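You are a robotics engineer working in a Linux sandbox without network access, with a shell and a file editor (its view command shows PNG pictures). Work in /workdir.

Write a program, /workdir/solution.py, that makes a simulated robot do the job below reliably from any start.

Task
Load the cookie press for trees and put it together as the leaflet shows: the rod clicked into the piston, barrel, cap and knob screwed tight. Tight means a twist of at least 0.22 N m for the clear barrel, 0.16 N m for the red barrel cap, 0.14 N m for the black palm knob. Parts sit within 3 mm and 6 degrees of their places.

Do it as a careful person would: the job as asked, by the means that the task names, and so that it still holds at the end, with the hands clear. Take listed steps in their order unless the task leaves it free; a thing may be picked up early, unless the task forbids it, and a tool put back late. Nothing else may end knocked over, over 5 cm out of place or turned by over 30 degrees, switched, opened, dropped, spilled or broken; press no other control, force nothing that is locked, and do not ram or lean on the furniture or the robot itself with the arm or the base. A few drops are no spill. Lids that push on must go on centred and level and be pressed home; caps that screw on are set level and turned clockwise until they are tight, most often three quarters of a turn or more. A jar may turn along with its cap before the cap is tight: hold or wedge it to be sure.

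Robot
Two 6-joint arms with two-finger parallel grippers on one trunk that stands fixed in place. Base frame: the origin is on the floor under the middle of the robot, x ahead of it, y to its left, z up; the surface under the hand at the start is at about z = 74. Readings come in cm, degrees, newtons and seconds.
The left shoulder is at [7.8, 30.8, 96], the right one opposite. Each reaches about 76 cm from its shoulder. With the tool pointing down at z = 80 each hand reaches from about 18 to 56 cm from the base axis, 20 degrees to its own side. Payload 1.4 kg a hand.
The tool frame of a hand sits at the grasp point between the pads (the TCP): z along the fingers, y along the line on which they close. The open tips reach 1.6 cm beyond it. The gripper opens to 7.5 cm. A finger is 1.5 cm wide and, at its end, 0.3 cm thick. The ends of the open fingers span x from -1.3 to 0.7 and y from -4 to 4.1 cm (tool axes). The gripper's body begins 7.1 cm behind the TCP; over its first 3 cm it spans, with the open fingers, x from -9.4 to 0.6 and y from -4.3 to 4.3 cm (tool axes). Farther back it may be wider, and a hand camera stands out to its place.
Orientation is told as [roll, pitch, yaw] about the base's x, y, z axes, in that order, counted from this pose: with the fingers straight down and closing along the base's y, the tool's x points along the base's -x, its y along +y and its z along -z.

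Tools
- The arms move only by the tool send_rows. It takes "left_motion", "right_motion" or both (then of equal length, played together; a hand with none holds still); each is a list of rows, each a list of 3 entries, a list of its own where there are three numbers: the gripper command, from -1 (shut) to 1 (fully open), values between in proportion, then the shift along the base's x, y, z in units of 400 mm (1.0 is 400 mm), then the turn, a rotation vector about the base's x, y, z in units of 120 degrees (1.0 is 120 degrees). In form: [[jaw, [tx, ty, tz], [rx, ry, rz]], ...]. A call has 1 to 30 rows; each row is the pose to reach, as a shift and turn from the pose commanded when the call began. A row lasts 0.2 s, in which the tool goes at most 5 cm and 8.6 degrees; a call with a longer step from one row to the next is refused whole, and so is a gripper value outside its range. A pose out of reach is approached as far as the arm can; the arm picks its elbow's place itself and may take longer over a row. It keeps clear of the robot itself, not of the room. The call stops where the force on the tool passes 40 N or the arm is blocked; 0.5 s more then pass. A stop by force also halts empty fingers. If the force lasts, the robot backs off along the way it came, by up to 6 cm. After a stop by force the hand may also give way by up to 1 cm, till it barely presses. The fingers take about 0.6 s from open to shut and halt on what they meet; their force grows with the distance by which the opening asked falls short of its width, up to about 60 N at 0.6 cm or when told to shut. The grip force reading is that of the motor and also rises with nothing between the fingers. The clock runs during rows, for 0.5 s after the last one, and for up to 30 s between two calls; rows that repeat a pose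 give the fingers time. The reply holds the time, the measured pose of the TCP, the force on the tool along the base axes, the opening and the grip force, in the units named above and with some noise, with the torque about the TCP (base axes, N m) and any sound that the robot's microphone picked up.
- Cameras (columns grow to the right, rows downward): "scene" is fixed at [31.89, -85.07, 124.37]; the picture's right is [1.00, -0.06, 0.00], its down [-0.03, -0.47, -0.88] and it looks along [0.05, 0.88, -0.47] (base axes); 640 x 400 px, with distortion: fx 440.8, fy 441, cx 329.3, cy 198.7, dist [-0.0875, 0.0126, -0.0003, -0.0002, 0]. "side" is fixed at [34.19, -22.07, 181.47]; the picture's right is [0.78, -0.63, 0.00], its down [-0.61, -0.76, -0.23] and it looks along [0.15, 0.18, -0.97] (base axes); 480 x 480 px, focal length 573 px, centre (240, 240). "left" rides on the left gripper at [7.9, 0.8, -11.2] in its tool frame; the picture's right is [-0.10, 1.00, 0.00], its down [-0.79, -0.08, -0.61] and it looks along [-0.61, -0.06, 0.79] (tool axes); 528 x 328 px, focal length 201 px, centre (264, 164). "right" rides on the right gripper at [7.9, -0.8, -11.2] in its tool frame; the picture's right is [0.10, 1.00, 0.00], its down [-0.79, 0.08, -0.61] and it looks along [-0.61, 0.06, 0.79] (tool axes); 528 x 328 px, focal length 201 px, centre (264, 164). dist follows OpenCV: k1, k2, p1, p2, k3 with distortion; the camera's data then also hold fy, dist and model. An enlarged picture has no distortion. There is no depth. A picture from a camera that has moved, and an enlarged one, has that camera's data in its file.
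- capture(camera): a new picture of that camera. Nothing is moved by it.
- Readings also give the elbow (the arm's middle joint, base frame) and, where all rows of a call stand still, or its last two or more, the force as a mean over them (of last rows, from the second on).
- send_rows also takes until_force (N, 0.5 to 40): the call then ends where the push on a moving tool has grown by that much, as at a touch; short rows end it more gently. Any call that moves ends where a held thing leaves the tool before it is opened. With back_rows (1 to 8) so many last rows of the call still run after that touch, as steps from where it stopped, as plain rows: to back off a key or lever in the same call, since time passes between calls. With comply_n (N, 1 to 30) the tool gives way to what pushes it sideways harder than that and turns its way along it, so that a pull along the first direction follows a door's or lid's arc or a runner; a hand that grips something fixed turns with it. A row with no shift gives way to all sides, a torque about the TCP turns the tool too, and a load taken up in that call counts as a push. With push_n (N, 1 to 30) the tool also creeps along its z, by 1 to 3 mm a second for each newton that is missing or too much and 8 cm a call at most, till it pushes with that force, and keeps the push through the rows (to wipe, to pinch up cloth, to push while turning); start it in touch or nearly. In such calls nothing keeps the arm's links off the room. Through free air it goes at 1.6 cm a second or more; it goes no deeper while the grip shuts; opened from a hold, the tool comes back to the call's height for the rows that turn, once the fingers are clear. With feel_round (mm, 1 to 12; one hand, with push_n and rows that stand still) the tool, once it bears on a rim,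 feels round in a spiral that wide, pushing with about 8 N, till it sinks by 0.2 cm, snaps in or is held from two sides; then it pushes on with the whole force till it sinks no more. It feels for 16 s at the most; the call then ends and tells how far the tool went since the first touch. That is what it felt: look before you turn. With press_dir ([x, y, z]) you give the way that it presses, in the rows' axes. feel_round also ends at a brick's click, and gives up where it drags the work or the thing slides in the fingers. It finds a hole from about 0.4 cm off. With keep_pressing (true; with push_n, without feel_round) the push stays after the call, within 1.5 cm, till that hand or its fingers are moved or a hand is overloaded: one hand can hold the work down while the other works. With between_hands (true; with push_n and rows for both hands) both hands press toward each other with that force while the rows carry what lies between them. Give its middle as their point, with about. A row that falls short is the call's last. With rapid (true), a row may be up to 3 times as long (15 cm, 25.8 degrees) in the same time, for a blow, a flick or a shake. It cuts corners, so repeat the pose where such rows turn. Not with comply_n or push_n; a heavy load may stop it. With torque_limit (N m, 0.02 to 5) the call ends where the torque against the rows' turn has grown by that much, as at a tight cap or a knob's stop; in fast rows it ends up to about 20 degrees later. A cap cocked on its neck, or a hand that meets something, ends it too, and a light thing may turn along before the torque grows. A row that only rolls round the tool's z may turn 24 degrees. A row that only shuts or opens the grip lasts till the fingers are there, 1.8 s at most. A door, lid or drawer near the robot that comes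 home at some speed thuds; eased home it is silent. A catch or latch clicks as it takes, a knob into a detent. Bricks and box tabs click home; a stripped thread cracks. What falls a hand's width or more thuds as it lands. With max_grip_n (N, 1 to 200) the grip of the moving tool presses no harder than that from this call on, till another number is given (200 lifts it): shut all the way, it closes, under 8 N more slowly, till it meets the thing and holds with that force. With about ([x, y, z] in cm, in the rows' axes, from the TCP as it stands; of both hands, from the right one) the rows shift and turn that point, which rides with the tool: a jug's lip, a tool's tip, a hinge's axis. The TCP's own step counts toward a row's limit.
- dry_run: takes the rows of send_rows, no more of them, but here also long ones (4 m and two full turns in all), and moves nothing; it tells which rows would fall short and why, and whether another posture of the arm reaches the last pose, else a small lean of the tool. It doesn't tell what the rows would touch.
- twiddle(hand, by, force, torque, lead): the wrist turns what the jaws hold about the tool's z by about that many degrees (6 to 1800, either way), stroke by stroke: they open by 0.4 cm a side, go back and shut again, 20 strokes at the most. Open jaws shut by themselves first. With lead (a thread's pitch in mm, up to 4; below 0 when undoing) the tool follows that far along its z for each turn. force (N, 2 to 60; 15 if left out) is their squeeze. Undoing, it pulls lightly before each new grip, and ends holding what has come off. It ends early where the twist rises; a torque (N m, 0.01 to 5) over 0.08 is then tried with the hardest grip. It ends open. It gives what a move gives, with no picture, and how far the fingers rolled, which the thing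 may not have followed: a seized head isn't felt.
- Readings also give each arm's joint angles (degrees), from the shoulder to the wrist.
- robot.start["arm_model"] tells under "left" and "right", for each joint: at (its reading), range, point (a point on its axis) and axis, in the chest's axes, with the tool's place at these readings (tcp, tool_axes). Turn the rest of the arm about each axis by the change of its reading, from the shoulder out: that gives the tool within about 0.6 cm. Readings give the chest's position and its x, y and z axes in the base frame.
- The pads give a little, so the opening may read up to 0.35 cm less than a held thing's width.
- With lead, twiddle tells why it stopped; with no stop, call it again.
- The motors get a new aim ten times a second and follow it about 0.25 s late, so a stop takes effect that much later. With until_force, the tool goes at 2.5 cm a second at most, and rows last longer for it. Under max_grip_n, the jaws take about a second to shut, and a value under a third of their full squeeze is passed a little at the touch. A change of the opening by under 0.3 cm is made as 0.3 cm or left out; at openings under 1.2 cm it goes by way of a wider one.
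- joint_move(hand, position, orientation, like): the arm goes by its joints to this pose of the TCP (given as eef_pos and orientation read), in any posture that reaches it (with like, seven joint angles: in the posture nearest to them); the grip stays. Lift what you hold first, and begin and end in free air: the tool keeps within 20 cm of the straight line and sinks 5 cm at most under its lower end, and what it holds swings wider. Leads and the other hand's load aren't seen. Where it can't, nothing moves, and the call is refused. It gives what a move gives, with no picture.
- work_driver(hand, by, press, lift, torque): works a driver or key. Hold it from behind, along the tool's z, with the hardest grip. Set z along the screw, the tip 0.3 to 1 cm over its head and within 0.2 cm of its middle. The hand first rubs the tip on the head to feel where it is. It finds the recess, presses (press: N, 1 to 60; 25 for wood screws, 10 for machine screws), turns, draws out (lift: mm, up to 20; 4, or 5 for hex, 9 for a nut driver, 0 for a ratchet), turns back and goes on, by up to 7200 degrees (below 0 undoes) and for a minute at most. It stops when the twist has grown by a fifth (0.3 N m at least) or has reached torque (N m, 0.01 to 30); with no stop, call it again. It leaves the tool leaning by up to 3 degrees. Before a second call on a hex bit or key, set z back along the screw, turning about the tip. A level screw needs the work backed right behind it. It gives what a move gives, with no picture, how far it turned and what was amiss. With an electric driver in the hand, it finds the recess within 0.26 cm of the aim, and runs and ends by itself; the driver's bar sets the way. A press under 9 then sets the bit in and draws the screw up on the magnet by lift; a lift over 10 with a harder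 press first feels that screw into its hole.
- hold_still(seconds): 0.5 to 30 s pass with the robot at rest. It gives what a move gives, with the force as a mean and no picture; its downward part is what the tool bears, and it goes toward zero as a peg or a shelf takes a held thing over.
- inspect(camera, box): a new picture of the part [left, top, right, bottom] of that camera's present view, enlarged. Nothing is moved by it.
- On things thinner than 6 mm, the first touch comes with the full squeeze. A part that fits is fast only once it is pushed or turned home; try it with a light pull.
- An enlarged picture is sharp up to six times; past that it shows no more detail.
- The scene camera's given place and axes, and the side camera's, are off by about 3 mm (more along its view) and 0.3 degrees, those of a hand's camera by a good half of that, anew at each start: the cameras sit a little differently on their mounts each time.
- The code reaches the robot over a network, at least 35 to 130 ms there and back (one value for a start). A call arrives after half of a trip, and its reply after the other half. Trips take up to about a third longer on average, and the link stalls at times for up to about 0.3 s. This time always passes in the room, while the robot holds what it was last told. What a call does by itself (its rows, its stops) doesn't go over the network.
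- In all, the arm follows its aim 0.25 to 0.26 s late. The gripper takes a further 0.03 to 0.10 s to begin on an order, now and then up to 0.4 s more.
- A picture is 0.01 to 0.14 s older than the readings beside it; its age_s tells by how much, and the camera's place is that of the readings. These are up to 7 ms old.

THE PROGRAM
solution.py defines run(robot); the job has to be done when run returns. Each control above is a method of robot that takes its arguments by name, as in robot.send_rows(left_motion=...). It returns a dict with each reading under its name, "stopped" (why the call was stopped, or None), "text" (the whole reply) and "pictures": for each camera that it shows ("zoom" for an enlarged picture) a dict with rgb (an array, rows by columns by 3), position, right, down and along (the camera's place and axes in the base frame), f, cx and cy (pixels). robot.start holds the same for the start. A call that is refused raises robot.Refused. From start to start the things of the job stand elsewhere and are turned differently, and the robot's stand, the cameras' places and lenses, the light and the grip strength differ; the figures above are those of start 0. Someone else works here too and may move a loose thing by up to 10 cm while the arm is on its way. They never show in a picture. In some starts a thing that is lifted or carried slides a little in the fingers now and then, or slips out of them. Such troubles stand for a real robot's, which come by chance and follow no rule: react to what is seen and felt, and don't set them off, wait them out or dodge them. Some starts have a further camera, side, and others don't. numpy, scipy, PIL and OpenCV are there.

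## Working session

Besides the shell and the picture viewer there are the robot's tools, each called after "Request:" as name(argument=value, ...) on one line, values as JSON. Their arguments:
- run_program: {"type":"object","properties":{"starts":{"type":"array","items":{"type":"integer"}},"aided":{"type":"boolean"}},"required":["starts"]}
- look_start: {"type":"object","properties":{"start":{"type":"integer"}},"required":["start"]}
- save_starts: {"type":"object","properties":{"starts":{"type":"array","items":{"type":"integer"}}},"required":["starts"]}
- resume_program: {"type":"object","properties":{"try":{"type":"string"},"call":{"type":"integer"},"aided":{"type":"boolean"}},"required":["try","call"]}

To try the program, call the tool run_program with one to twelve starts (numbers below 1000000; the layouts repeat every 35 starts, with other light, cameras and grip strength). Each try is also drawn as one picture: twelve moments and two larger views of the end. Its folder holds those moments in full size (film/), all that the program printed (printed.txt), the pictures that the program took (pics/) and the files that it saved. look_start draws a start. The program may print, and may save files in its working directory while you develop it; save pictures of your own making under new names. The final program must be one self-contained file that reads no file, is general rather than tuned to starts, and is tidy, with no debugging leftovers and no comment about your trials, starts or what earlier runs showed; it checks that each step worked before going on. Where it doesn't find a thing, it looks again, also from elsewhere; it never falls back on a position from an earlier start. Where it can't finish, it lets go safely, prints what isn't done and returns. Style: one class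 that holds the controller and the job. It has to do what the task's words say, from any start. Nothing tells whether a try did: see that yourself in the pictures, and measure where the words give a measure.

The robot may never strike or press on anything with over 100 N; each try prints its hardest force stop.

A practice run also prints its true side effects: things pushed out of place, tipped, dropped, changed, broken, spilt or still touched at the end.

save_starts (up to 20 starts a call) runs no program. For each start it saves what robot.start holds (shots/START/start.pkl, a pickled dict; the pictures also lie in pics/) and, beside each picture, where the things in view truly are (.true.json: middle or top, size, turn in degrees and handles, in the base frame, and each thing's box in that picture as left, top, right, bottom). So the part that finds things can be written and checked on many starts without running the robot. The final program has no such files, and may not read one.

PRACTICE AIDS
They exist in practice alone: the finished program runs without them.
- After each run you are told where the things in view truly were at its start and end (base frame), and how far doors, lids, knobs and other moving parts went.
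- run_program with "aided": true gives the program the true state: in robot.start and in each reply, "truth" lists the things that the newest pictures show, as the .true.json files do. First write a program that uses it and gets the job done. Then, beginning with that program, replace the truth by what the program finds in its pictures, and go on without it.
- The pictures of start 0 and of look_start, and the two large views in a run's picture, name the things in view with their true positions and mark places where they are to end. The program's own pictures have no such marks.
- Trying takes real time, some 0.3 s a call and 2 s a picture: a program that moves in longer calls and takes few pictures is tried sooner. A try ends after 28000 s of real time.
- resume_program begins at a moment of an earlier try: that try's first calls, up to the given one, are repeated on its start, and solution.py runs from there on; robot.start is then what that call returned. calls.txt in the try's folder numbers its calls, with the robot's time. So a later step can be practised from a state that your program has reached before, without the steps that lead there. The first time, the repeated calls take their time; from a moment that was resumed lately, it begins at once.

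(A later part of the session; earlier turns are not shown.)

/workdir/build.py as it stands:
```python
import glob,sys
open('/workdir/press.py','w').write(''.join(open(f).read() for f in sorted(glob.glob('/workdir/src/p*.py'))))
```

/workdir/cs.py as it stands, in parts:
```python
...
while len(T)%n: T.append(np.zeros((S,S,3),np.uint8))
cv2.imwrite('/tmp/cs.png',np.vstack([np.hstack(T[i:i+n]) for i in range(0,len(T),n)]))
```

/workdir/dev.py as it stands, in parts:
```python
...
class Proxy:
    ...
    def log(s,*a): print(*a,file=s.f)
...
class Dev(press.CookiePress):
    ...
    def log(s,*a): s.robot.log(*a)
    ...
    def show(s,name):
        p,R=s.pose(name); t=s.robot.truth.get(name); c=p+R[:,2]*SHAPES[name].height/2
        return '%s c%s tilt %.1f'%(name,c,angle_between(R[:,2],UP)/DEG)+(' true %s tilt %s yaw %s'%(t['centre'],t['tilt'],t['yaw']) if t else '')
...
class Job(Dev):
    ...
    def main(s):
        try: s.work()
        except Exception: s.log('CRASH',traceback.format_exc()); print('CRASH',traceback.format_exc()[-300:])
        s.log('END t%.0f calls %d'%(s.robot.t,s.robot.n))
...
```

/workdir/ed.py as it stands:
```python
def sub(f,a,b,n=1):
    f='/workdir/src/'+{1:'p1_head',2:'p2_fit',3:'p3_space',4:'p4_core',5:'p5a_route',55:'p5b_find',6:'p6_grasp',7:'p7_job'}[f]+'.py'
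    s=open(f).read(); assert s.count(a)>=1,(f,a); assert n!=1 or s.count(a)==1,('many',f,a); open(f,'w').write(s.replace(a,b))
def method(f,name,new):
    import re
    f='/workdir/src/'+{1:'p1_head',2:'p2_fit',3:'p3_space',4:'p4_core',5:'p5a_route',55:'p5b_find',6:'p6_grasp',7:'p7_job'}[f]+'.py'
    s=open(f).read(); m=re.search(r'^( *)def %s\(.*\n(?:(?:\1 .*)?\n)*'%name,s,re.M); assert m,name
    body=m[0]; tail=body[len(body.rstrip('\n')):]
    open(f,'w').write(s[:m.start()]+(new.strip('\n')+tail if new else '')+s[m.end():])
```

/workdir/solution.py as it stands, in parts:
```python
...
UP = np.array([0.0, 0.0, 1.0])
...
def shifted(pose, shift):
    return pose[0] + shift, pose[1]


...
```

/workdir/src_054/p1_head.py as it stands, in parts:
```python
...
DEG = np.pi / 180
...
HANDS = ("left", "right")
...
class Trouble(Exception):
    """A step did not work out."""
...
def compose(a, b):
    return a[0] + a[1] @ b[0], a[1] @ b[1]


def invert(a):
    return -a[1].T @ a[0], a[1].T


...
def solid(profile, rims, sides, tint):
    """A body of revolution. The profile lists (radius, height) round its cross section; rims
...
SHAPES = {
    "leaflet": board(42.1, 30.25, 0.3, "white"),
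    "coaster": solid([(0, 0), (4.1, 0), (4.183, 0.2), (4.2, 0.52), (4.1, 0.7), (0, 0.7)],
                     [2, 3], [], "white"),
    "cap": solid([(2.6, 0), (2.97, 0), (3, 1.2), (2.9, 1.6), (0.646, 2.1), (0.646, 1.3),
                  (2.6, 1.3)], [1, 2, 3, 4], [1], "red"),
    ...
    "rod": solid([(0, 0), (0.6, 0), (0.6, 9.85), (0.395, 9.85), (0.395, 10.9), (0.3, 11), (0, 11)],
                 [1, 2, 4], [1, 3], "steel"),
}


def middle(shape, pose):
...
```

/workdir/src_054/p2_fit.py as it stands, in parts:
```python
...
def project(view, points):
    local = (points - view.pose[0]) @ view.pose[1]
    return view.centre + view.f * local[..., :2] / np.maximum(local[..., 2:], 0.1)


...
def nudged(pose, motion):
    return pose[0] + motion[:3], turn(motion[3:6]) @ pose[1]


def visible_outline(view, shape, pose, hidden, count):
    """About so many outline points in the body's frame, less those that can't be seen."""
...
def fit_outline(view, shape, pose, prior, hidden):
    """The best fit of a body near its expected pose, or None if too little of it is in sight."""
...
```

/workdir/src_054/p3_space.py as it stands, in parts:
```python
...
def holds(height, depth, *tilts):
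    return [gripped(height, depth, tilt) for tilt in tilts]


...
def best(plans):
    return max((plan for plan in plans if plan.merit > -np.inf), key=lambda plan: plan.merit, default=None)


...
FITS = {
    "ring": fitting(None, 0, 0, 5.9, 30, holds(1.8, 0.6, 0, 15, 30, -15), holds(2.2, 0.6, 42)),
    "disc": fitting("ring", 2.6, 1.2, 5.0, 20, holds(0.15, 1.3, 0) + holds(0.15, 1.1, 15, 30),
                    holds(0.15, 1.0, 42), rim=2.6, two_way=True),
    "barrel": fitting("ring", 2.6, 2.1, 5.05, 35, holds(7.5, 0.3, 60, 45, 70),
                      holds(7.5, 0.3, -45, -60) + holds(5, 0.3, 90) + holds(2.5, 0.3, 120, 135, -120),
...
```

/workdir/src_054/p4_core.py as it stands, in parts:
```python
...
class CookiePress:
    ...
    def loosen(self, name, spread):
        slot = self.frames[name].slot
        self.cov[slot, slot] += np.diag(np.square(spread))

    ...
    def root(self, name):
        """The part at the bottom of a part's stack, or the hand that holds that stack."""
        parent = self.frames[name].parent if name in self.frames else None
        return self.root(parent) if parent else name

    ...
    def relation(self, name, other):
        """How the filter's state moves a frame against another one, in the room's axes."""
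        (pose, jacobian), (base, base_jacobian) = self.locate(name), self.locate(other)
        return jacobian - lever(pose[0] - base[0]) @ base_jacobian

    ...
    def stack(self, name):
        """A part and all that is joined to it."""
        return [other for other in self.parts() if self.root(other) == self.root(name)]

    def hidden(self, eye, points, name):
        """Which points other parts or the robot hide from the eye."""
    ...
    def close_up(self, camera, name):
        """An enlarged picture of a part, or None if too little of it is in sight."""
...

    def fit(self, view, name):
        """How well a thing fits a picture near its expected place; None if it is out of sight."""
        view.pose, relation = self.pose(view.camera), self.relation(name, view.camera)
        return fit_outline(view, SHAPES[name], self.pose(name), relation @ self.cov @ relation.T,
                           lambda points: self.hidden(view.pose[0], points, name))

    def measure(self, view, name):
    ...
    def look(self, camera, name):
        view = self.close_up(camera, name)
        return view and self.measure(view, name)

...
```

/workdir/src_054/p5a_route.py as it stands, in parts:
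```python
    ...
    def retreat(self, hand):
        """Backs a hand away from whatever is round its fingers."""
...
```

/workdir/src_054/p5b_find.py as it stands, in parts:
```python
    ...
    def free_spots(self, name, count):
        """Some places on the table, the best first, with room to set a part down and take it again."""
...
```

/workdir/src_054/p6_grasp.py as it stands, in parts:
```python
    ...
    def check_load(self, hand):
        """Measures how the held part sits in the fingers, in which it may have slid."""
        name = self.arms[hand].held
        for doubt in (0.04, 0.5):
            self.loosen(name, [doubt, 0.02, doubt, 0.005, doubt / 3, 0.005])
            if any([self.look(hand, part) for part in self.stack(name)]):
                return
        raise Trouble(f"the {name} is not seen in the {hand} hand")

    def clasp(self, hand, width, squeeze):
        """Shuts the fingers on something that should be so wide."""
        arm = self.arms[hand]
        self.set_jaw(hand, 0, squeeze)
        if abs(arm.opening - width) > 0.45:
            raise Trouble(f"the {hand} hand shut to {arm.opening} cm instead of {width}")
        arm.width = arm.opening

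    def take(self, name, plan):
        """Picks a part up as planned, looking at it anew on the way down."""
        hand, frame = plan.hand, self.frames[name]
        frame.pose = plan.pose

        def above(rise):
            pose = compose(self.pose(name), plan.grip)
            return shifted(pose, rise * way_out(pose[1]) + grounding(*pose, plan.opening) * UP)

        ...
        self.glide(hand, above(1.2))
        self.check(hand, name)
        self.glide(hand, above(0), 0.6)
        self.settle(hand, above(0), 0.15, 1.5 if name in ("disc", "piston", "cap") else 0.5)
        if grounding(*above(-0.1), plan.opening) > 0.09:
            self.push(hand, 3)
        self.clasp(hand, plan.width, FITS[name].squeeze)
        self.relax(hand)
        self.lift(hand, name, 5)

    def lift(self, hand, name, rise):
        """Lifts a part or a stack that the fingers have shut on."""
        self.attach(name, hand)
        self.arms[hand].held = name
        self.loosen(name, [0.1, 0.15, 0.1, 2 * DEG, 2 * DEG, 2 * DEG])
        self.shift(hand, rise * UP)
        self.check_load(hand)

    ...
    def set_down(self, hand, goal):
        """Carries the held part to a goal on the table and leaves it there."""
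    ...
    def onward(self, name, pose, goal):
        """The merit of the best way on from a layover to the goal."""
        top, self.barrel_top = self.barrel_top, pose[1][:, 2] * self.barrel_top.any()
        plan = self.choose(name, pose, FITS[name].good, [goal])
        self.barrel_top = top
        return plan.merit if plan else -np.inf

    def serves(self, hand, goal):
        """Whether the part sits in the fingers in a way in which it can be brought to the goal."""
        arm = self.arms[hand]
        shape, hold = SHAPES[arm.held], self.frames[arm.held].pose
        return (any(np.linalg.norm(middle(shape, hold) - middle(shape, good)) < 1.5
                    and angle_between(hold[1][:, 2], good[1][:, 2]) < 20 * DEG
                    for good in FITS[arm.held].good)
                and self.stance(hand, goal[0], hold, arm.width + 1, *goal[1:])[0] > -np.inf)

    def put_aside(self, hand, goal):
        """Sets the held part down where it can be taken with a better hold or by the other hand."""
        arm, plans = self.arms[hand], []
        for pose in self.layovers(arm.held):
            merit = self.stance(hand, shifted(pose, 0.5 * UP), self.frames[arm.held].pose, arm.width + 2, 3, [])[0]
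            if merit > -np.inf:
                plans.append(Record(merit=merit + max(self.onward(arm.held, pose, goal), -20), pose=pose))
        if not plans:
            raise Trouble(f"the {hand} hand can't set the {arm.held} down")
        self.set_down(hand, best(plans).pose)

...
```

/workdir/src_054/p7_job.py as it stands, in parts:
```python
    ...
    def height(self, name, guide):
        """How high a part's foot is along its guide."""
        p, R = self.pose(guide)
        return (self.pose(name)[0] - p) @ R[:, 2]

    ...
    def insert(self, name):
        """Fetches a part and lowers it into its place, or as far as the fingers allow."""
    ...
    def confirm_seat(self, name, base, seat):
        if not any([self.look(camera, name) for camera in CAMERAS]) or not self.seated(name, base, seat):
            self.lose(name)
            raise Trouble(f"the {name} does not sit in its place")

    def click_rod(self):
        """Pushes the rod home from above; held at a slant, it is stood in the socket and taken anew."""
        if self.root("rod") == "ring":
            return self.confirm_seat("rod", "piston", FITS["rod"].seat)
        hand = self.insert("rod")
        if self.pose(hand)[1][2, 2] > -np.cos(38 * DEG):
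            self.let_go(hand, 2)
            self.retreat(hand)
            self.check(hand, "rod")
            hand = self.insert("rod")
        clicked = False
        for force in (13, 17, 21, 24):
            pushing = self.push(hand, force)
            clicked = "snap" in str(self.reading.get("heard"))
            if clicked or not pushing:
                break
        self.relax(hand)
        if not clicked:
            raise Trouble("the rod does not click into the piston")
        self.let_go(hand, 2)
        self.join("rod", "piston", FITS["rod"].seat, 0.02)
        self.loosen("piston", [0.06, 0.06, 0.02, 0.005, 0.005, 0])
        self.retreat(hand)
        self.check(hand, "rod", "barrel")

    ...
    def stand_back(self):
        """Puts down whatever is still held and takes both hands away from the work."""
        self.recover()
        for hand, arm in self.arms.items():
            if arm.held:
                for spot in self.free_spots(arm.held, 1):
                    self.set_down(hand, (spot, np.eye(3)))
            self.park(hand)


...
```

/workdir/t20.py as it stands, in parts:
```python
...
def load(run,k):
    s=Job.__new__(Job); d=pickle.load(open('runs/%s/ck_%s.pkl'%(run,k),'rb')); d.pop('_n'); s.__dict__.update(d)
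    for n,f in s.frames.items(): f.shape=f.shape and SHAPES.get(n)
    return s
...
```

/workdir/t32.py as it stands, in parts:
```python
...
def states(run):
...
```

```bash
cd /workdir && cat > e63.py <<'EOF'
from ed import *
sub(1,'''                 [1, 2, 4], [1, 3], "steel"),
}
''','''                 [1, 2, 4], [1, 3], "steel"),
}
ROD_ENDS = solid(SHAPES["rod"].profile, [1, 2, 4], [3], "steel")
''')
sub(4,'''    def fit(self, view, name):
        """How well a thing fits a picture near its expected place; None if it is out of sight."""
        view.pose, relation = self.pose(view.camera), self.relation(name, view.camera)
        return fit_outline(view, SHAPES[name], self.pose(name), relation @ self.cov @ relation.T,
                           lambda points: self.hidden(view.pose[0], points, name))
''','''    def fit(self, view, name):
        """How well a thing fits a picture near its expected place; None if it is out of sight."""
        view.pose, relation = self.pose(view.camera), self.relation(name, view.camera)
        return fit_outline(view, SHAPES[name], self.pose(name), relation @ self.cov @ relation.T,
                           lambda points: self.hidden(view.pose[0], points, name))
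''')
sub(6,'''            if any([self.look(hand, part) for part in self.stack(name)]):
                return
        raise Trouble(f"the {name} is not seen in the {hand} hand")
''','''            if any([self.look(hand, part) for part in self.stack(name)]):
                return name == "rod" and self.mind_slide(hand)
        raise Trouble(f"the {name} is not seen in the {hand} hand")

    def mind_slide(self, hand):
        """A rod that has slid along itself shows that only by its ends, so these are sought."""
        view, choices = self.close_up(hand, "rod"), []
        (p, R), relation = self.pose("rod"), self.relation("rod", hand + " camera")
        prior = relation @ self.cov @ relation.T + np.pad(np.outer(R[:, 2], R[:, 2]) * 0.1 ** 2, (0, 3))
        for slide in np.arange(-3, 1.1, 0.25) if view else ():
            pose = p + slide * R[:, 2], R
            fit = fit_outline(view, ROD_ENDS, pose, prior, lambda points: self.hidden(view.pose[0], points, "rod"))
            if fit:
                choices.append(Record(merit=fit.support - 0.15 * (slide != 0), support=fit.support,
                                      pose=nudged(pose, fit.motion)))
        found = best(choices)
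        if found and found.support > 0.65 and abs((found.pose[0] - p) @ R[:, 2]) > 0.25:
            self.add("rod", hand, compose(invert(self.pose(hand)), found.pose), [0.15, 0.05, 0.1, 0.01, 0.02, 0.01])
            self.look(hand, "rod")
''')
sub(6,'''        self.lift(hand, name, 5)
''','''        self.lift(hand, name, 5)
        if name == "rod":
            self.retreat(hand)
''')
sub(6,'''        shape, hold = SHAPES[arm.held], self.frames[arm.held].pose
        return (any(''','''        shape, hold = SHAPES[arm.held], self.frames[arm.held].pose
        slid = holds(10, 0.5, 0, 15, 30, -20) if arm.held == "rod" else []
        return (any(''')
sub(6,"for good in FITS[arm.held].good)","for good in FITS[arm.held].good + slid)")
sub(7,'''        """Pushes the rod home from above; held at a slant, it is stood in the socket and taken anew."""
        if self.root("rod") == "ring":
            return self.confirm_seat("rod", "piston", FITS["rod"].seat)
        hand = self.insert("rod")
        if self.pose(hand)[1][2, 2] > -np.cos(38 * DEG):
''','''        """Pushes the rod home from above. Held at a slant or by its very end, it is stood in the
        socket and taken anew."""
        if self.root("rod") == "ring":
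            return self.confirm_seat("rod", "piston", FITS["rod"].seat)
        if self.root("rod") in HANDS:
            self.loosen("rod", [1, 0.02, 0.5, 0.005, 0.15, 0.005])
            self.look("scene", "rod")
        hand = self.insert("rod")
        if self.pose(hand)[1][2, 2] > -np.cos(38 * DEG) or self.height(hand, "rod") > 9.4:
''')
EOF
python e63.py && python build.py && cat > t33.py <<'EOF'
from t32 import *
for run in sys.argv[1:]:
    for s,view,tag in states(run):
        s.close_up=lambda c,n:(setattr(view,'pose',s.pose(view.camera)),view)[1]; fired=[]
        add=Dev.add; s.add=lambda *a:(fired.append(1),add(s,*a))[1]
        h0=s.height('right','rod'); t=time.time()
        try: s.check_load('right')
        except Trouble as e: print('  ',e)
        p,R=s.frames['rod'].pose
        print(tag,'h %.2f -> %.2f'%(h0,s.height('right','rod')),'tilt %.1f'%(np.arctan2(R[0,2],-R[2,2])/DEG),'FIRED' if fired else '','sup %.2f'%s.last_fit.support,'%.1fs'%(time.time()-t))
EOF
python t33.py 054_start68 054_start66 054_start67 054_start69 054_start70 054_start71 053_start{58,59,60,61} > /tmp/a.txt & python t33.py  054_start72 054_start73 052_start5{0,1,2,4,5,6,7} 053_start{62,63,64,65} > /tmp/b.txt; wait; cat /tmp/a.txt /tmp/b.txt | awk '{k=$1; if(k!=p){printf "\n%s %s:",$1,$3; p=k}; printf " [%s>%s %s %s]",$5,$7,$9,($10=="FIRED"?"FIRED "$12:$11)}'
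```

```text
054_start68 t15: [8.48>10.10 -13.4 FIRED 0.76] [10.10>10.12 -13.1 0.82] [10.12>10.13 -14.0 0.82] [10.13>10.14 -14.8 0.76] [10.14>10.17 -15.5 0.80] [10.17>10.20 -15.9 0.79] [10.20>10.23 -16.4 0.80] [10.23>10.27 -16.8 0.82] [10.27>10.30 -17.6 0.87] [10.30>10.22 -17.6 0.71] [10.22>10.20 -17.6 0.64] [10.20>10.16 -17.9 0.68] [10.16>10.13 -18.3 0.75]
054_start66 t30: [8.43>7.68 -33.1 FIRED 0.84] [7.68>7.68 -32.3 0.88] [7.68>7.68 -31.6 0.90] [7.68>7.68 -31.7 0.89]
054_start67 t15: [8.48>8.50 -14.5 0.86] [8.50>8.51 -14.4 0.87] [8.51>8.53 -14.7 0.86] [8.53>8.55 -14.8 0.87]
054_start69 t15: [8.48>8.50 -15.5 0.77] [8.50>8.50 -16.4 0.80] [8.50>8.51 -16.5 0.80] [8.51>8.52 -16.8 0.79]
054_start70 t30: [8.43>8.49 -30.5 0.91] [8.49>8.49 -30.6 0.87] [8.49>8.49 -30.5 0.92] [8.49>8.49 -30.7 0.92]
054_start71 t15: [8.48>8.47 -15.1 0.90] [8.47>8.44 -14.7 0.91] [8.44>8.43 -14.7 0.91] [8.43>8.42 -14.6 0.90]
053_start58 t15: [8.48>8.46 -15.6 0.89] [8.46>8.46 -15.6 0.84] [8.46>8.45 -15.5 0.87] [8.45>8.46 -15.6 0.86]
053_start59 t15: [8.48>8.40 -15.6 0.90] [8.40>8.37 -15.2 0.84] [8.37>8.35 -15.1 0.84] [8.35>8.35 -15.1 0.86]
053_start60 t30: [8.43>8.37 -31.2 0.88] [8.37>8.35 -30.4 0.82] [8.35>8.36 -30.3 0.88] [8.36>8.36 -30.3 0.91]
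053_start61 t30: [8.43>8.41 -29.8 0.91] [8.41>8.41 -29.9 0.86] [8.41>8.42 -29.9 0.89] [8.42>8.43 -30.1 0.89]
054_start72 t15: [8.48>8.46 -14.7 0.92] [8.46>8.46 -14.5 0.92] [8.46>8.47 -14.6 0.90] [8.47>8.48 -14.8 0.88]
054_start73 t30: [8.43>8.40 -30.9 0.84] [8.40>8.39 -31.1 0.83] [8.39>8.38 -31.2 0.86] [8.38>8.39 -31.3 0.83]
052_start50 t15: [8.48>8.53 -14.6 0.86] [8.53>8.54 -14.7 0.88] [8.54>8.55 -14.7 0.86] [8.55>8.56 -14.8 0.87]
052_start51 t15: [8.48>8.33 -14.5 0.87] [8.33>8.31 -14.2 0.87] [8.31>8.31 -14.2 0.89] [8.31>8.31 -14.3 0.87]
052_start52 t15: [8.48>8.40 -15.0 0.84] [8.40>8.37 -14.5 0.86] [8.37>8.36 -14.4 0.86] [8.36>8.36 -14.6 0.85]
052_start54 t15: [8.48>8.41 -15.7 0.91] [8.41>8.40 -15.4 0.89] [8.40>8.40 -15.5 0.89] [8.40>8.40 -15.5 0.90]
052_start55 t30: [8.43>8.47 -29.8 0.94] [8.47>8.48 -29.9 0.86] [8.48>8.42 -30.5 0.90] [8.42>8.41 -30.5 0.90]
052_start56 t15: [8.48>8.50 -14.4 0.91] [8.50>8.50 -14.3 0.91] [8.50>8.52 -14.4 0.87] [8.52>8.53 -14.5 0.84]
052_start57 t15: [8.48>8.46 -14.8 0.89] [8.46>8.46 -14.7 0.91] [8.46>8.47 -14.9 0.91] [8.47>8.47 -14.9 0.90]
053_start62 t15: [8.48>8.43 -14.0 0.88] [8.43>8.43 -13.9 0.82] [8.43>8.44 -14.1 0.76] [8.44>8.45 -14.2 0.78]
053_start63 t15: [8.48>8.46 -15.0 0.89] [8.46>8.45 -14.7 0.91] [8.45>8.46 -14.8 0.91] [8.46>8.46 -14.9 0.90]
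053_start64 t15: [8.48>8.47 -15.6 0.79] [8.47>8.48 -16.5 0.85] [8.48>8.48 -15.9 0.85] [8.48>8.47 -15.7 0.86]
053_start65 t15: [8.48>8.46 -15.1 0.79] [8.46>8.45 -16.1 0.88] [8.45>8.45 -16.3 0.91] [8.45>8.45 -16.4 0.90]
```

```bash
cd /workdir && cat > t34.py <<'EOF'
from t32 import *
T=[]
for run in ('054_start66','054_start70','054_start68'):
    for k,(s,view,tag) in enumerate(states(run)):
        if k>1: break
        s.close_up=lambda c,n:(setattr(view,'pose',s.pose(view.camera)),view)[1]
        s.check_load('right'); im=view.rgb.copy(); pose=s.pose('rod'); e=visible_outline(view,SHAPES['rod'],pose,lambda p:s.hidden(view.pose[0],p,'rod'),200)
        im=cv2.resize(im,None,fx=1.4,fy=1.4)
        for x,y in np.round(project(view,e.points@pose[1].T+pose[0])*1.4).astype(int): im[y:y+2,x:x+2]=(0,255,0)
        cv2.putText(im,tag,(3,14),0,.5,(255,255,0),1); T.append(im[:,170:570,::-1])
cv2.imwrite('/tmp/cs.png',np.vstack([np.hstack(T[0::2]),np.hstack(T[1::2])]))
EOF
python t34.py
```

```text
(no output)
```

View /tmp/cs.png

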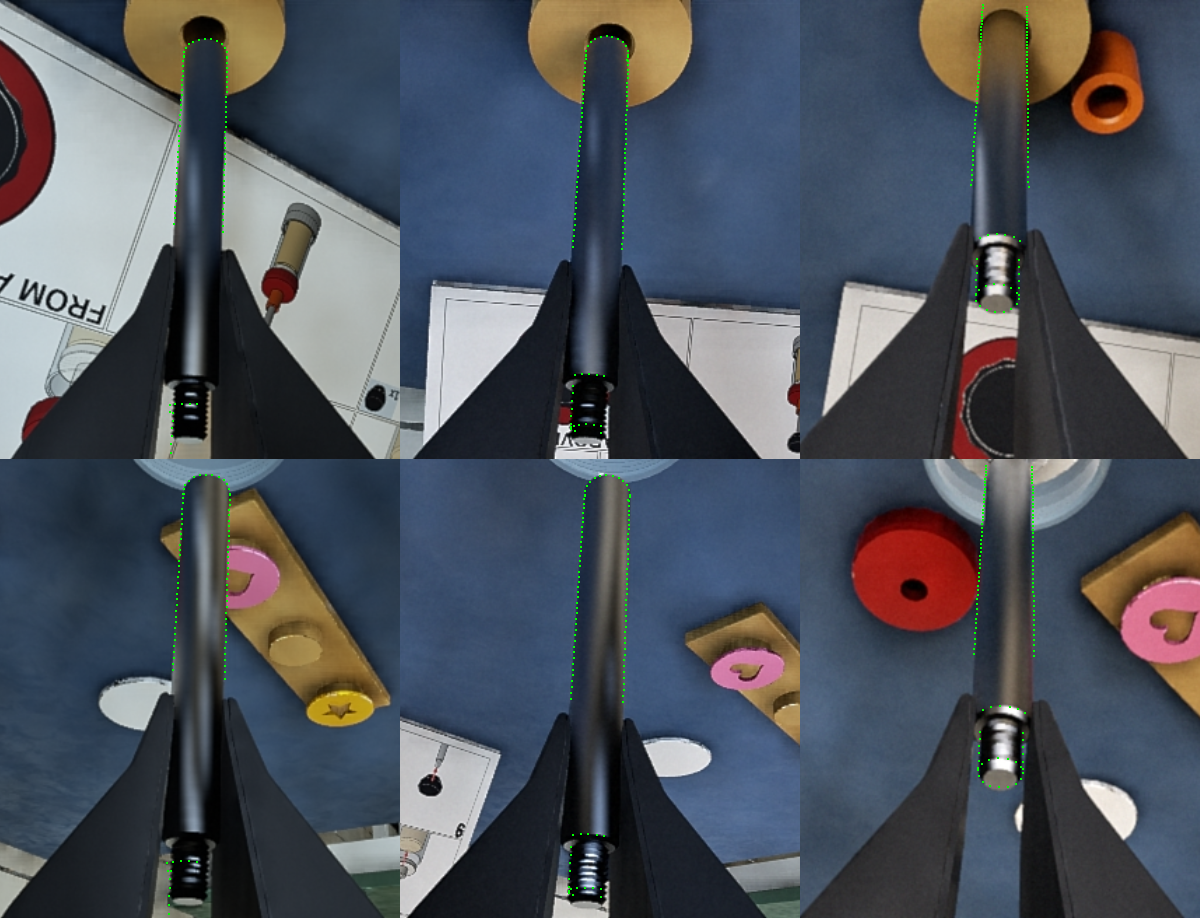

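```bash
cd /workdir && cat > e64.py <<'EOF'
from ed import *
sub(6,"for slide in np.arange(-3, 1.1, 0.25) if view else ():\n            pose = p + slide * R[:, 2], R","for slide in np.arange(0, 3, 0.25) if view else ():\n            pose = p - slide * R[:, 2], R")
sub(6,"(slide != 0)","(slide > 0)")
sub(6,"abs((found.pose[0] - p) @ R[:, 2]) > 0.25","(p - found.pose[0]) @ R[:, 2] > 0.25")
sub(6,"A rod that has slid along itself shows","A rod that has slid down along itself shows")
sub(6,'''            if any([self.look(hand, part) for part in self.stack(name)]):
                return name == "rod" and self.mind_slide(hand)
        raise Trouble(f"the {name} is not seen in the {hand} hand")
''','''            if any([self.look(hand, part) for part in self.stack(name)]):
                break
        else:
            raise Trouble(f"the {name} is not seen in the {hand} hand")
        if name == "rod":
            self.mind_slide(hand)
''')
EOF
python e64.py && python build.py && python t33.py 054_start68 054_start66 054_start67 054_start69 054_start70 054_start71 053_start{58,59,60,61} > /tmp/a.txt & sleep 2; cd /workdir; python t33.py  054_start72 054_start73 052_start5{0,1,2,4,5,6,7} 053_start{62,63,64,65} > /tmp/b.txt; wait; cat /tmp/a.txt /tmp/b.txt | grep "FIRED\|start66"; wc -l /tmp/a.txt /tmp/b.txt
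cat > slide.py <<'EOF'
import sys; sys.path.insert(0,'/workdir')
from dev import *
class Slide(Job):
    """grips the rod too high once, while believing the planned hold"""
    until=7; todo=True
    def take(s,name,plan):
        key=int(abs(s.robot.start['left_eef_pos'][0])*100)
        if name=='rod' and s.todo and s.amount:
            s.todo=False; s.pending=s.amount; plan.grip=shifted(plan.grip,s.amount*UP); s.log('INJECT slide',s.amount)
        super().take(name,plan)
    def lift(s,hand,name,rise):
        if name=='rod' and s.__dict__.get('pending'):
            p,R=s.frames['rod'].pose; s.frames['rod'].pose=p+s.pending*R[:,2],R; s.pending=0
        super().lift(hand,name,rise)
    def mind_slide(s,hand):
        h=s.height(hand,'rod'); super().mind_slide(hand); s.log('SLIDE %.2f -> %.2f'%(h,s.height(hand,'rod')),s.show('rod'))
def run(robot):
    s=Slide(robot); k=np.round(robot.start['left_eef_pos'][0]*100).astype(int)
    import json
    ref=json.load(open('/workdir/runs/054_start68/pics/000_scene.json'))['position']
    is68=np.linalg.norm(np.array(ref)-robot.start['pictures']['scene']['position'])<.05
    s.amount=0 if is68 else [0.5,0.8,1.2,1.7,2.1][k%5]
    s.main()
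EOF
cp slide.py solution.py
```

```text
054_start68 413 t15 h 8.48 -> 10.10 tilt -13.4 FIRED sup 0.76 0.6s
054_start66 422 t30 h 8.43 -> 8.38 tilt -31.7  sup 0.70 0.5s
054_start66 424 t30 h 8.38 -> 8.39 tilt -31.6  sup 0.73 0.5s
054_start66 428 t30 h 8.39 -> 8.38 tilt -31.7  sup 0.78 0.5s
054_start66 431 t30 h 8.38 -> 8.39 tilt -31.5  sup 0.78 0.5s
  49 /tmp/a.txt
  52 /tmp/b.txt
 101 total
```

```bash
cd /workdir && cat > e65.py <<'EOF'
from ed import *
sub(6,'''    def put_aside(self, hand, goal):
        """Sets the held part down where it can be taken with a better hold or by the other hand."""''','''    def put_aside(self, hand, goal=None):
        """Sets the held part down, where it can be taken on to a goal with a better hold or by the other hand."""''')
sub(6,'''                plans.append(Record(merit=merit + max(self.onward(arm.held, pose, goal), -20), pose=pose))
''','''                onward = max(self.onward(arm.held, pose, goal), -20) if goal else 0
                plans.append(Record(merit=merit + onward, pose=pose))
''')
sub(7,'''                for spot in self.free_spots(arm.held, 1):
                    self.set_down(hand, (spot, np.eye(3)))
''','''                self.put_aside(hand)
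''')
EOF
python e65.py && python build.py && grep -H "STEP 7" runs/05[23]_start*/log.txt | awk '{print $1,$(NF-2),$NF}' | sed 's/runs.//;s/.log.txt:STEP//' | tr '\n' ';'; python - <<'EOF'
import glob,re
for f in sorted(glob.glob('/workdir/runs/05[23]_start*/log.txt')):
    print(f.split('/')[-2], [l.strip()[5:60] for l in open(f) if l.startswith('TAKE rod')][:1])
EOF
```

```text
052_start50 t558 18;052_start51 t552 17;052_start52 t430 14;052_start54 t535 16;052_start55 t478 15;052_start56 t562 18;052_start57 t421 14;053_start58 t451 15;053_start59 t481 17;053_start60 t503 17;053_start61 t535 19;053_start62 t483 16;053_start63 t502 17;053_start64 t547 19;053_start65 t552 18;052_start50 ['rod right merit 10.0 tool z [ 0.26  0.05 -0.97]']
052_start51 ['rod right merit 10.0 tool z [ 0.25  0.05 -0.97]']
052_start52 ['rod right merit 10.0 tool z [ 0.24  0.1  -0.97]']
052_start53 []
052_start54 ['rod right merit 10.0 tool z [ 0.23  0.12 -0.97]']
052_start55 ['rod right merit 9.7 tool z [ 0.43  0.24 -0.87]']
052_start56 ['rod right merit 10.0 tool z [ 0.25  0.07 -0.97]']
052_start57 ['rod right merit 10.0 tool z [ 0.25  0.07 -0.97]']
053_start58 ['rod right merit 9.8 tool z [ 0.25  0.06 -0.97]']
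053_start59 ['rod right merit 10.0 tool z [ 0.25  0.07 -0.97]']
053_start60 ['rod right merit 9.7 tool z [ 0.44  0.25 -0.86]']
053_start61 ['rod right merit 9.7 tool z [ 0.48  0.14 -0.87]']
053_start62 ['rod right merit 10.0 tool z [ 0.22  0.13 -0.97]']
053_start63 ['rod right merit 10.0 tool z [ 0.24  0.1  -0.97]']
053_start64 ['rod right merit 10.0 tool z [ 0.26  0.03 -0.97]']
053_start65 ['rod right merit 10.0 tool z [ 0.25  0.02 -0.97]']
```

Request:
run_program(starts=[68,52,55,57,58,60,62,70], aided=true)

```text
start 68: the program ran to its end; ended at 191 s after 183 calls; force stops 0; side effects: cp barrel is still touched; picture: runs/055_start68/film.png
truly, at the start (base frame, cm): foot ring middle [44.2, -20.3, 75.3], turned -105.0 degrees; green tree disc middle [34.2, 15.7, 76.3], turned -91.0 degrees; dough log middle [63.4, 22.1, 77.8], turned -30.0 degrees; white piston middle [42.6, -38.8, 75.1], turned -165.0 degrees; orange stop collar middle [52.3, -23.5, 75.2], turned -108.0 degrees; clear barrel middle [26.1, 2.2, 76.6], turned -133.0 degrees; steel rod middle [50.0, -27.0, 80.1], turned -90.0 degrees; red barrel cap middle [42.4, -1.7, 75.0], turned 150.0 degrees; black palm knob middle [56.0, -9.2, 75.4], turned 63.0 degrees; pink heart disc middle [34.0, 7.5, 76.3], turned -90.0 degrees; yellow star disc middle [34.0, 24.5, 76.3], turned -90.0 degrees; white coaster middle [49.0, 20.0, 74.3], turned -90.0 degrees
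truly, at the end (base frame, cm): foot ring middle [33.5, -16.2, 75.3], turned -142.0 degrees; green tree disc middle [33.5, -16.3, 75.3], turned -93.0 degrees; dough log middle [63.4, 22.1, 77.8], turned -30.0 degrees; white piston middle [42.6, -38.8, 75.1], turned -165.0 degrees; orange stop collar middle [52.3, -23.5, 75.2], turned -108.0 degrees; clear barrel middle [30.9, -18.0, 82.2], turned 135.0 degrees; steel rod middle [50.0, -27.0, 80.1], turned -90.0 degrees; red barrel cap middle [42.4, -1.7, 75.0], turned 150.0 degrees; black palm knob middle [56.0, -9.2, 75.4], turned 63.0 degrees; pink heart disc middle [34.0, 7.5, 76.3], turned -90.0 degrees; yellow star disc middle [34.0, 24.5, 76.3], turned -90.0 degrees; white coaster middle [49.0, 20.0, 74.3], turned -90.0 degrees
Trouble with 'screw the barrel tight': the barrel is not seen in the left hand
Trouble with 'screw the barrel tight': the barrel is not seen in the left hand
Trouble with 'screw the barrel tight': the barrel is not seen in the left hand
Trouble with 'screw the barrel tight': the barrel is not seen in the left hand
Trouble with 'screw the barrel tight': the barrel is not seen in the left hand
Trouble with 'screw the barrel tight': the barrel is not seen in the left hand
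Trouble with 'screw the barrel tight': the barrel is not seen in the left hand
Trouble with 'screw the barrel tight': the barrel is not seen in the left hand
Trouble with 'clear the hands': the barrel is not seen in the left hand
Trouble with 'clear the hands': the barrel is not seen in the left hand
Trouble with 'clear the hands': the barrel is not seen in the left hand
Trouble with 'clear the hands': the barrel is not seen in the left hand
Trouble with 'clear the hands': the barrel is not seen in the left hand
Trouble with 'clear the hands': the barrel is not seen in the left hand
Trouble with 'clear the hands': the barrel is not seen in the left hand
Trouble with 'clear the hands': the barrel is not seen in the left hand
Not done: screw the barrel tight; load the dough; put the piston in; click the rod into the piston; screw the cap tight; slide the collar on; screw the knob tight

start 52: the program ran to its end; ended at 922 s after 619 calls; force stops 0; side effects: cp barrel on the floor; picture: runs/055_start52/film.png
truly, at the start (base frame, cm): foot ring middle [32.1, -25.9, 75.3], turned 93.0 degrees; green tree disc middle [34.0, 31.0, 76.3], turned -90.0 degrees; dough log middle [44.2, 19.8, 77.8], turned 131.0 degrees; white piston middle [38.5, 4.9, 75.1], turned -62.0 degrees; orange stop collar middle [41.7, -12.0, 75.2], turned 115.0 degrees; clear barrel middle [59.4, 30.2, 76.6], turned 117.0 degrees; steel rod middle [50.0, -12.0, 80.1], turned -90.0 degrees; red barrel cap middle [27.5, 5.4, 75.0], turned 48.0 degrees; black palm knob middle [33.6, -9.5, 75.4], turned -134.0 degrees; yellow star disc middle [34.0, 39.5, 76.3], turned -90.0 degrees; pink heart disc middle [34.0, 22.5, 76.3], turned -90.0 degrees; white coaster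 middle [49.0, 35.0, 74.3], turned -90.0 degrees
truly, at the end (base frame, cm): foot ring middle [29.0, -3.5, 75.3], turned 158.0 degrees; green tree disc middle [29.0, -3.5, 75.3], turned -148.0 degrees; dough log middle [44.2, 19.8, 77.8], turned 131.0 degrees; white piston middle [38.5, 4.9, 75.1], turned -62.0 degrees; orange stop collar middle [41.7, -12.0, 75.2], turned 115.0 degrees; clear barrel middle [14.0, -30.0, 2.6], turned -62.0 degrees; steel rod middle [50.0, -12.0, 80.1], turned -90.0 degrees; red barrel cap middle [27.5, 5.4, 75.0], turned 48.0 degrees; black palm knob middle [33.7, -9.4, 75.4], turned -134.0 degrees; yellow star disc middle [34.0, 39.5, 76.3], turned -90.0 degrees; pink heart disc middle [34.0, 22.5, 76.3], turned -90.0 degrees; white coaster middle [49.0, 35.0, 74.3], turned -90.0 degrees
Trouble with 'screw the barrel tight': the barrel has been moved
Trouble with 'screw the barrel tight': the barrel is not where it was
Trouble with 'screw the barrel tight': the barrel slipped out of the left hand
Trouble with 'screw the barrel tight': the barrel is nowhere to be seen
Trouble with 'screw the barrel tight': the barrel is nowhere to be seen
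Trouble with 'screw the barrel tight': the barrel is nowhere to be seen
Trouble with 'screw the barrel tight': the barrel is nowhere to be seen
Trouble with 'screw the barrel tight': the barrel is nowhere to be seen
Not done: screw the barrel tight; load the dough; put the piston in; click the rod into the piston; screw the cap tight; slide the collar on; screw the knob tight

start 55: the program ran to its end; ended at 1186 s after 870 calls; force stops 0; side effects: none; picture: runs/055_start55/film.png
truly, at the start (base frame, cm): foot ring middle [59.5, 11.5, 75.3], turned 35.0 degrees; green tree disc middle [34.0, 36.0, 76.3], turned -90.0 degrees; dough log middle [26.4, 39.1, 77.8], turned -76.0 degrees; white piston middle [48.4, 30.0, 75.1], turned 76.0 degrees; orange stop collar middle [37.6, -30.2, 75.2], turned -103.0 degrees; clear barrel middle [44.9, 15.9, 76.6], turned -166.0 degrees; steel rod middle [50.0, -7.0, 80.1], turned -90.0 degrees; red barrel cap middle [40.1, 6.3, 75.0], turned -118.0 degrees; black palm knob middle [44.6, -16.0, 75.4], turned 128.0 degrees; pink heart disc middle [34.0, 27.5, 76.3], turned -90.0 degrees; yellow star disc middle [34.0, 44.5, 76.3], turned -90.0 degrees; white coaster middle [49.0, 40.0, 74.3], turned -90.0 degrees
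truly, at the end (base frame, cm): foot ring middle [27.9, -2.0, 75.3], turned -62.0 degrees; green tree disc middle [27.9, -2.0, 75.3], turned 140.0 degrees; dough log middle [27.8, -1.9, 79.3], turned 167.0 degrees; white piston middle [27.9, -1.9, 84.2], turned -4.0 degrees; orange stop collar middle [27.9, -2.0, 87.6], turned -50.0 degrees; clear barrel middle [27.9, -2.0, 80.5], turned 18.0 degrees; steel rod middle [27.9, -1.9, 89.4], turned -69.0 degrees; red barrel cap middle [27.9, -2.0, 85.4], turned -11.0 degrees; black palm knob middle [27.9, -2.0, 95.2], turned 150.0 degrees; yellow star disc middle [34.0, 44.5, 76.3], turned -90.0 degrees; pink heart disc middle [34.0, 27.5, 76.3], turned -90.0 degrees; white coaster middle [49.0, 40.0, 74.3], turned -90.0 degrees
Trouble with 'screw the barrel tight': the barrel is the wrong way up
Trouble with 'click the rod into the piston': the rod does not go in
Trouble with 'screw the cap tight': the cap has been moved
The cookie press is ready.

start 57: the program ran to its end; ended at 1010 s after 769 calls; force stops 0; side effects: none; picture: runs/055_start57/film.png
truly, at the start (base frame, cm): foot ring middle [22.0, -3.3, 75.3], turned 173.0 degrees; green tree disc middle [29.4, 20.7, 76.3], turned -90.0 degrees; dough log middle [53.9, 20.6, 77.8], turned -19.0 degrees; white piston middle [55.7, -6.8, 75.1], turned 72.0 degrees; orange stop collar middle [45.9, -42.1, 75.2], turned 164.0 degrees; clear barrel middle [41.2, 6.3, 76.6], turned 162.0 degrees; steel rod middle [45.0, -22.0, 80.1], turned -90.0 degrees; red barrel cap middle [25.7, -25.3, 75.0], turned -117.0 degrees; black palm knob middle [38.6, -23.0, 75.4], turned -148.0 degrees; pink heart disc middle [29.0, 12.5, 76.3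], turned -90.0 degrees; yellow star disc middle [29.0, 29.5, 76.3], turned -90.0 degrees; white coaster middle [44.0, 25.0, 74.3], turned -90.0 degrees
truly, at the end (base frame, cm): foot ring middle [27.9, -5.1, 75.3], turned 26.0 degrees; green tree disc middle [27.9, -5.0, 75.3], turned 176.0 degrees; dough log middle [28.0, -5.2, 79.3], turned -92.0 degrees; white piston middle [27.9, -5.0, 84.2], turned 74.0 degrees; orange stop collar middle [27.9, -5.1, 87.6], turned -129.0 degrees; clear barrel middle [27.9, -5.1, 80.5], turned -166.0 degrees; steel rod middle [27.9, -5.0, 89.4], turned -83.0 degrees; red barrel cap middle [27.9, -5.1, 85.4], turned 13.0 degrees; black palm knob middle [27.9, -5.0, 95.2], turned -126.0 degrees; yellow star disc middle [29.0, 29.5, 76.3], turned -90.0 degrees; white coaster middle [44.0, 25.0, 74.3], turned -90.0 degrees; pink heart disc middle [29.0, 12.5, 76.3], turned -90.0 degrees
The cookie press is ready.

start 58: the program ran to its end; ended at 1131 s after 863 calls; force stops 0; side effects: none; picture: runs/055_start58/film.png
truly, at the start (base frame, cm): foot ring middle [53.0, 10.1, 75.3], turned -69.0 degrees; green tree disc middle [39.0, 26.0, 76.3], turned -90.0 degrees; dough log middle [51.9, 20.4, 77.8], turned 30.0 degrees; white piston middle [33.3, -26.9, 75.1], turned 158.0 degrees; orange stop collar middle [53.4, -26.2, 75.2], turned 93.0 degrees; clear barrel middle [41.2, -6.5, 76.6], turned -12.0 degrees; steel rod middle [55.0, -17.0, 80.1], turned -90.0 degrees; red barrel cap middle [39.2, 4.1, 75.0], turned -88.0 degrees; black palm knob middle [57.6, -1.3, 75.4], turned -159.0 degrees; pink heart disc middle [39.0, 17.5, 76.3], turned -90.0 degrees; yellow star disc middle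 [39.0, 34.5, 76.3], turned -90.0 degrees; white coaster middle [54.0, 30.0, 74.3], turned -90.0 degrees
truly, at the end (base frame, cm): foot ring middle [28.4, 3.8, 75.3], turned -152.0 degrees; green tree disc middle [28.3, 3.8, 75.3], turned 172.0 degrees; dough log middle [28.4, 3.8, 79.3], turned -31.0 degrees; white piston middle [28.4, 3.8, 84.2], turned 172.0 degrees; orange stop collar middle [28.4, 3.8, 87.6], turned 140.0 degrees; clear barrel middle [28.4, 3.8, 80.5], turned 172.0 degrees; steel rod middle [28.4, 3.8, 89.4], turned -95.0 degrees; red barrel cap middle [28.4, 3.8, 85.4], turned -172.0 degrees; black palm knob middle [28.4, 3.8, 95.2], turned -141.0 degrees; yellow star disc middle [39.0, 34.5, 76.3], turned -90.0 degrees; pink heart disc middle [39.0, 17.5, 76.3], turned -90.0 degrees; white coaster middle [54.0, 30.0, 74.3], turned -90.0 degrees
Trouble with 'screw the barrel tight': the right arm finds no free way
Trouble with 'click the rod into the piston': the rod does not go in
The cookie press is ready.

start 60: the program ran to its end; ended at 1089 s after 817 calls; force stops 0; side effects: none; picture: runs/055_start60/film.png
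truly, at the start (base frame, cm): foot ring middle [46.1, -17.2, 75.3], turned 166.0 degrees; green tree disc middle [39.0, 36.0, 76.3], turned -90.0 degrees; dough log middle [58.9, 17.1, 77.8], turned -93.0 degrees; white piston middle [36.8, -29.5, 75.1], turned 126.0 degrees; orange stop collar middle [44.0, 11.3, 75.2], turned -62.0 degrees; clear barrel middle [32.3, 10.5, 76.6], turned 58.0 degrees; steel rod middle [55.0, -7.0, 80.1], turned -90.0 degrees; red barrel cap middle [36.5, -5.1, 75.0], turned -168.0 degrees; black palm knob middle [57.8, -18.8, 75.4], turned -44.0 degrees; yellow star disc middle [39.0, 44.5, 76.3], turned -90.0 degrees; pink heart disc middle [39.0, 27.5, 76.3], turned -90.0 degrees; white coaster middle [54.0, 40.0, 74.3], turned -90.0 degrees
truly, at the end (base frame, cm): foot ring middle [29.4, -1.0, 75.3], turned 56.0 degrees; green tree disc middle [29.4, -1.1, 75.3], turned 162.0 degrees; dough log middle [29.4, -1.1, 79.3], turned -157.0 degrees; white piston middle [29.4, -1.0, 84.2], turned 177.0 degrees; orange stop collar middle [29.4, -1.0, 87.6], turned -83.0 degrees; clear barrel middle [29.4, -1.0, 80.5], turned 50.0 degrees; steel rod middle [29.4, -1.0, 89.4], turned -91.0 degrees; red barrel cap middle [29.4, -1.0, 85.4], turned -162.0 degrees; black palm knob middle [29.3, -1.0, 95.2], turned -22.0 degrees; yellow star disc middle [39.0, 44.5, 76.3], turned -90.0 degrees; pink heart disc middle [39.0, 27.5, 76.3], turned -90.0 degrees; white coaster middle [54.0, 40.0, 74.3], turned -90.0 degrees
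Trouble with 'put the piston in': the piston has been moved
The cookie press is ready.

start 62: the program ran to its end; ended at 1397 s after 1038 calls; force stops 0; side effects: none; picture: runs/055_start62/film.png
truly, at the start (base frame, cm): foot ring middle [22.6, 2.6, 75.3], turned -125.0 degrees; green tree disc middle [29.0, 36.2, 76.3], turned -93.0 degrees; dough log middle [57.1, 41.9, 77.8], turned -54.0 degrees; white piston middle [30.0, -8.5, 75.1], turned 33.0 degrees; orange stop collar middle [26.4, -23.1, 75.2], turned 13.0 degrees; clear barrel middle [50.3, 14.7, 76.6], turned -16.0 degrees; steel rod middle [45.0, -7.0, 80.1], turned -90.0 degrees; red barrel cap middle [45.1, 1.7, 75.0], turned 161.0 degrees; black palm knob middle [41.4, -16.2, 75.4], turned 12.0 degrees; pink heart disc middle [29.0, 27.5, 76.3], turned -90.0 degrees; yellow star disc middle [29.0, 44.5, 76.3], turned -90.0 degrees; white coaster middle [44.0, 40.0, 74.3], turned -90.0 degrees
truly, at the end (base frame, cm): foot ring middle [27.9, 0.2, 75.3], turned -105.0 degrees; green tree disc middle [27.9, 0.2, 75.3], turned 137.0 degrees; dough log middle [28.0, 0.1, 79.3], turned -134.0 degrees; white piston middle [28.0, 0.2, 84.2], turned -53.0 degrees; orange stop collar middle [27.9, 0.2, 87.6], turned -161.0 degrees; clear barrel middle [27.9, 0.2, 80.5], turned -28.0 degrees; steel rod middle [27.9, 0.2, 89.4], turned -119.0 degrees; red barrel cap middle [27.9, 0.2, 85.4], turned 176.0 degrees; black palm knob middle [27.9, 0.2, 95.2], turned 18.0 degrees; yellow star disc middle [29.0, 44.5, 76.3], turned -90.0 degrees; pink heart disc middle [29.0, 27.5, 76.3], turned -90.0 degrees; white coaster middle [44.0, 40.0, 74.3], turned -90.0 degrees
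Trouble with 'screw the barrel tight': the barrel is the wrong way up
Trouble with 'screw the barrel tight': the barrel does not go in
Trouble with 'screw the barrel tight': the barrel does not go in
Trouble with 'click the rod into the piston': the rod does not go in
Trouble with 'slide the collar on': the collar is not where it was
The cookie press is ready.

start 70: the program ran to its end; ended at 1050 s after 822 calls; force stops 0; side effects: none; picture: runs/055_start70/film.png
truly, at the start (base frame, cm): foot ring middle [47.3, -2.7, 75.3], turned -17.0 degrees; green tree disc middle [39.0, 31.0, 76.3], turned -90.0 degrees; dough log middle [58.7, 9.8, 77.8], turned 96.0 degrees; white piston middle [39.5, 10.5, 75.1], turned 33.0 degrees; orange stop collar middle [33.0, -26.9, 75.2], turned 61.0 degrees; clear barrel middle [48.3, 10.8, 76.6], turned 106.0 degrees; steel rod middle [55.0, -12.0, 80.1], turned -90.0 degrees; red barrel cap middle [46.9, -37.3, 75.0], turned -166.0 degrees; black palm knob middle [49.4, -21.6, 75.4], turned 46.0 degrees; yellow star disc middle [39.0, 39.5, 76.3], turned -90.0 degrees; pink heart disc middle [39.0, 22.5, 76.3], turned -90.0 degrees; white coaster middle [54.0, 35.0, 74.3], turned -90.0 degrees
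truly, at the end (base frame, cm): foot ring middle [30.2, -3.8, 75.3], turned 26.0 degrees; green tree disc middle [30.2, -3.9, 75.3], turned 137.0 degrees; dough log middle [30.2, -3.7, 79.3], turned 41.0 degrees; white piston middle [30.2, -3.8, 84.2], turned -16.0 degrees; orange stop collar middle [30.2, -3.8, 87.6], turned 111.0 degrees; clear barrel middle [30.2, -3.8, 80.5], turned 162.0 degrees; steel rod middle [30.2, -3.8, 89.4], turned -88.0 degrees; red barrel cap middle [30.2, -3.8, 85.4], turned 167.0 degrees; black palm knob middle [30.2, -3.8, 95.2], turned 84.0 degrees; yellow star disc middle [39.0, 39.5, 76.3], turned -90.0 degrees; pink heart disc middle [39.0, 22.5, 76.3], turned -90.0 degrees; white coaster middle [54.0, 35.0, 74.3], turned -90.0 degrees
Trouble with 'screw the barrel tight': the barrel is the wrong way up
The cookie press is ready.
```

```bash
cd /workdir; for k in 55 57 58 60 62 70; do echo == $k; grep "INJECT\|^SLIDE\|TAKE rod\|TROUBLE.*rod\|snap\|WIGGLE rod" runs/055_start$k/log.txt | cut -c1-130 | awk '/^SLIDE/{printf "%s>%s ",$2,$4; next}{print ""; print substr($0,1,60)}' | grep -v '^$'; done
```

```text
== 55
INJECT slide 0.8
TAKE rod right merit 9.7 tool z [ 0.44  0.24 -0.87]
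8.58>8.58 8.59>8.59 8.58>8.58 8.59>8.59 
WIGGLE rod h 2.84
8.60>8.60 8.60>8.60 
WIGGLE rod h 2.78
8.59>8.59 8.59>8.59 
WIGGLE rod h 2.69
TROUBLE the rod does not go in | insert:1899 < click_rod:196
9.19>9.19 9.23>9.23 9.25>9.25 
#489 t612 send r n3 j-1.00 d[-1.12 -1.45 -1.3 ]  p [27.51, -
== 57
INJECT slide 0.5
TAKE rod right merit 10.0 tool z [ 0.25  0.07 -0.97]
8.53>8.53 8.63>8.63 8.77>8.77 8.82>8.82 
WIGGLE rod h 2.22
8.85>8.85 8.89>8.89 
#396 t465 send r n3 j-1.00 d[-0.7  -0.69 -1.03]  p [27.72, -
== 58
INJECT slide 0.8
TAKE rod right merit 9.8 tool z [ 0.26  0.05 -0.97]
8.54>8.54 8.57>8.57 8.62>8.62 8.64>8.64 
WIGGLE rod h 1.30
8.64>8.64 8.65>8.65 
WIGGLE rod h 2.47
8.65>8.65 8.65>8.65 
WIGGLE rod h 2.49
TROUBLE the rod does not go in | insert:1899 < click_rod:196
9.09>9.09 9.10>9.10 9.10>9.10 
#471 t556 send r n3 j-1.00 d[-0.48 -0.84 -1.43]  p [27.8, 3.
== 60
INJECT slide 1.2
TAKE rod right merit 9.7 tool z [ 0.46  0.21 -0.86]
8.48>9.43 9.43>9.43 9.41>9.41 9.42>9.42 
TAKE rod right merit 10.0 tool z [ 0.16  0.22 -0.96]
8.51>8.51 8.53>8.53 8.44>8.44 8.44>8.44 
#418 t498 send r n3 j-1.00 d[-0.54 -0.75 -1.33]  p [28.97, -
== 62
INJECT slide 0.5
TAKE rod right merit 10.0 tool z [ 0.21  0.16 -0.97]
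8.42>8.42 8.41>8.41 8.45>8.45 8.46>8.46 
WIGGLE rod h 1.14
8.46>8.46 8.48>8.48 
WIGGLE rod h 2.40
8.47>8.47 8.47>8.47 
WIGGLE rod h 2.36
TROUBLE the rod does not go in | insert:1899 < click_rod:196
8.77>8.77 8.81>8.81 8.81>8.81 
#662 t835 send r n3 j-1.00 d[-0.7  -1.03 -1.37]  p [26.73, 2
== 70
INJECT slide 2.1
TAKE rod right merit 9.7 tool z [ 0.48  0.14 -0.87]
8.53>9.12 9.09>10.34 10.29>10.29 10.31>10.31 
TAKE rod right merit 10.0 tool z [ 0.19  0.19 -0.96]
8.26>8.26 8.25>8.25 8.25>8.25 8.24>8.24 
#445 t505 send r n3 j-1.00 d[-0.51 -0.77 -1.18]  p [31.05, -
```

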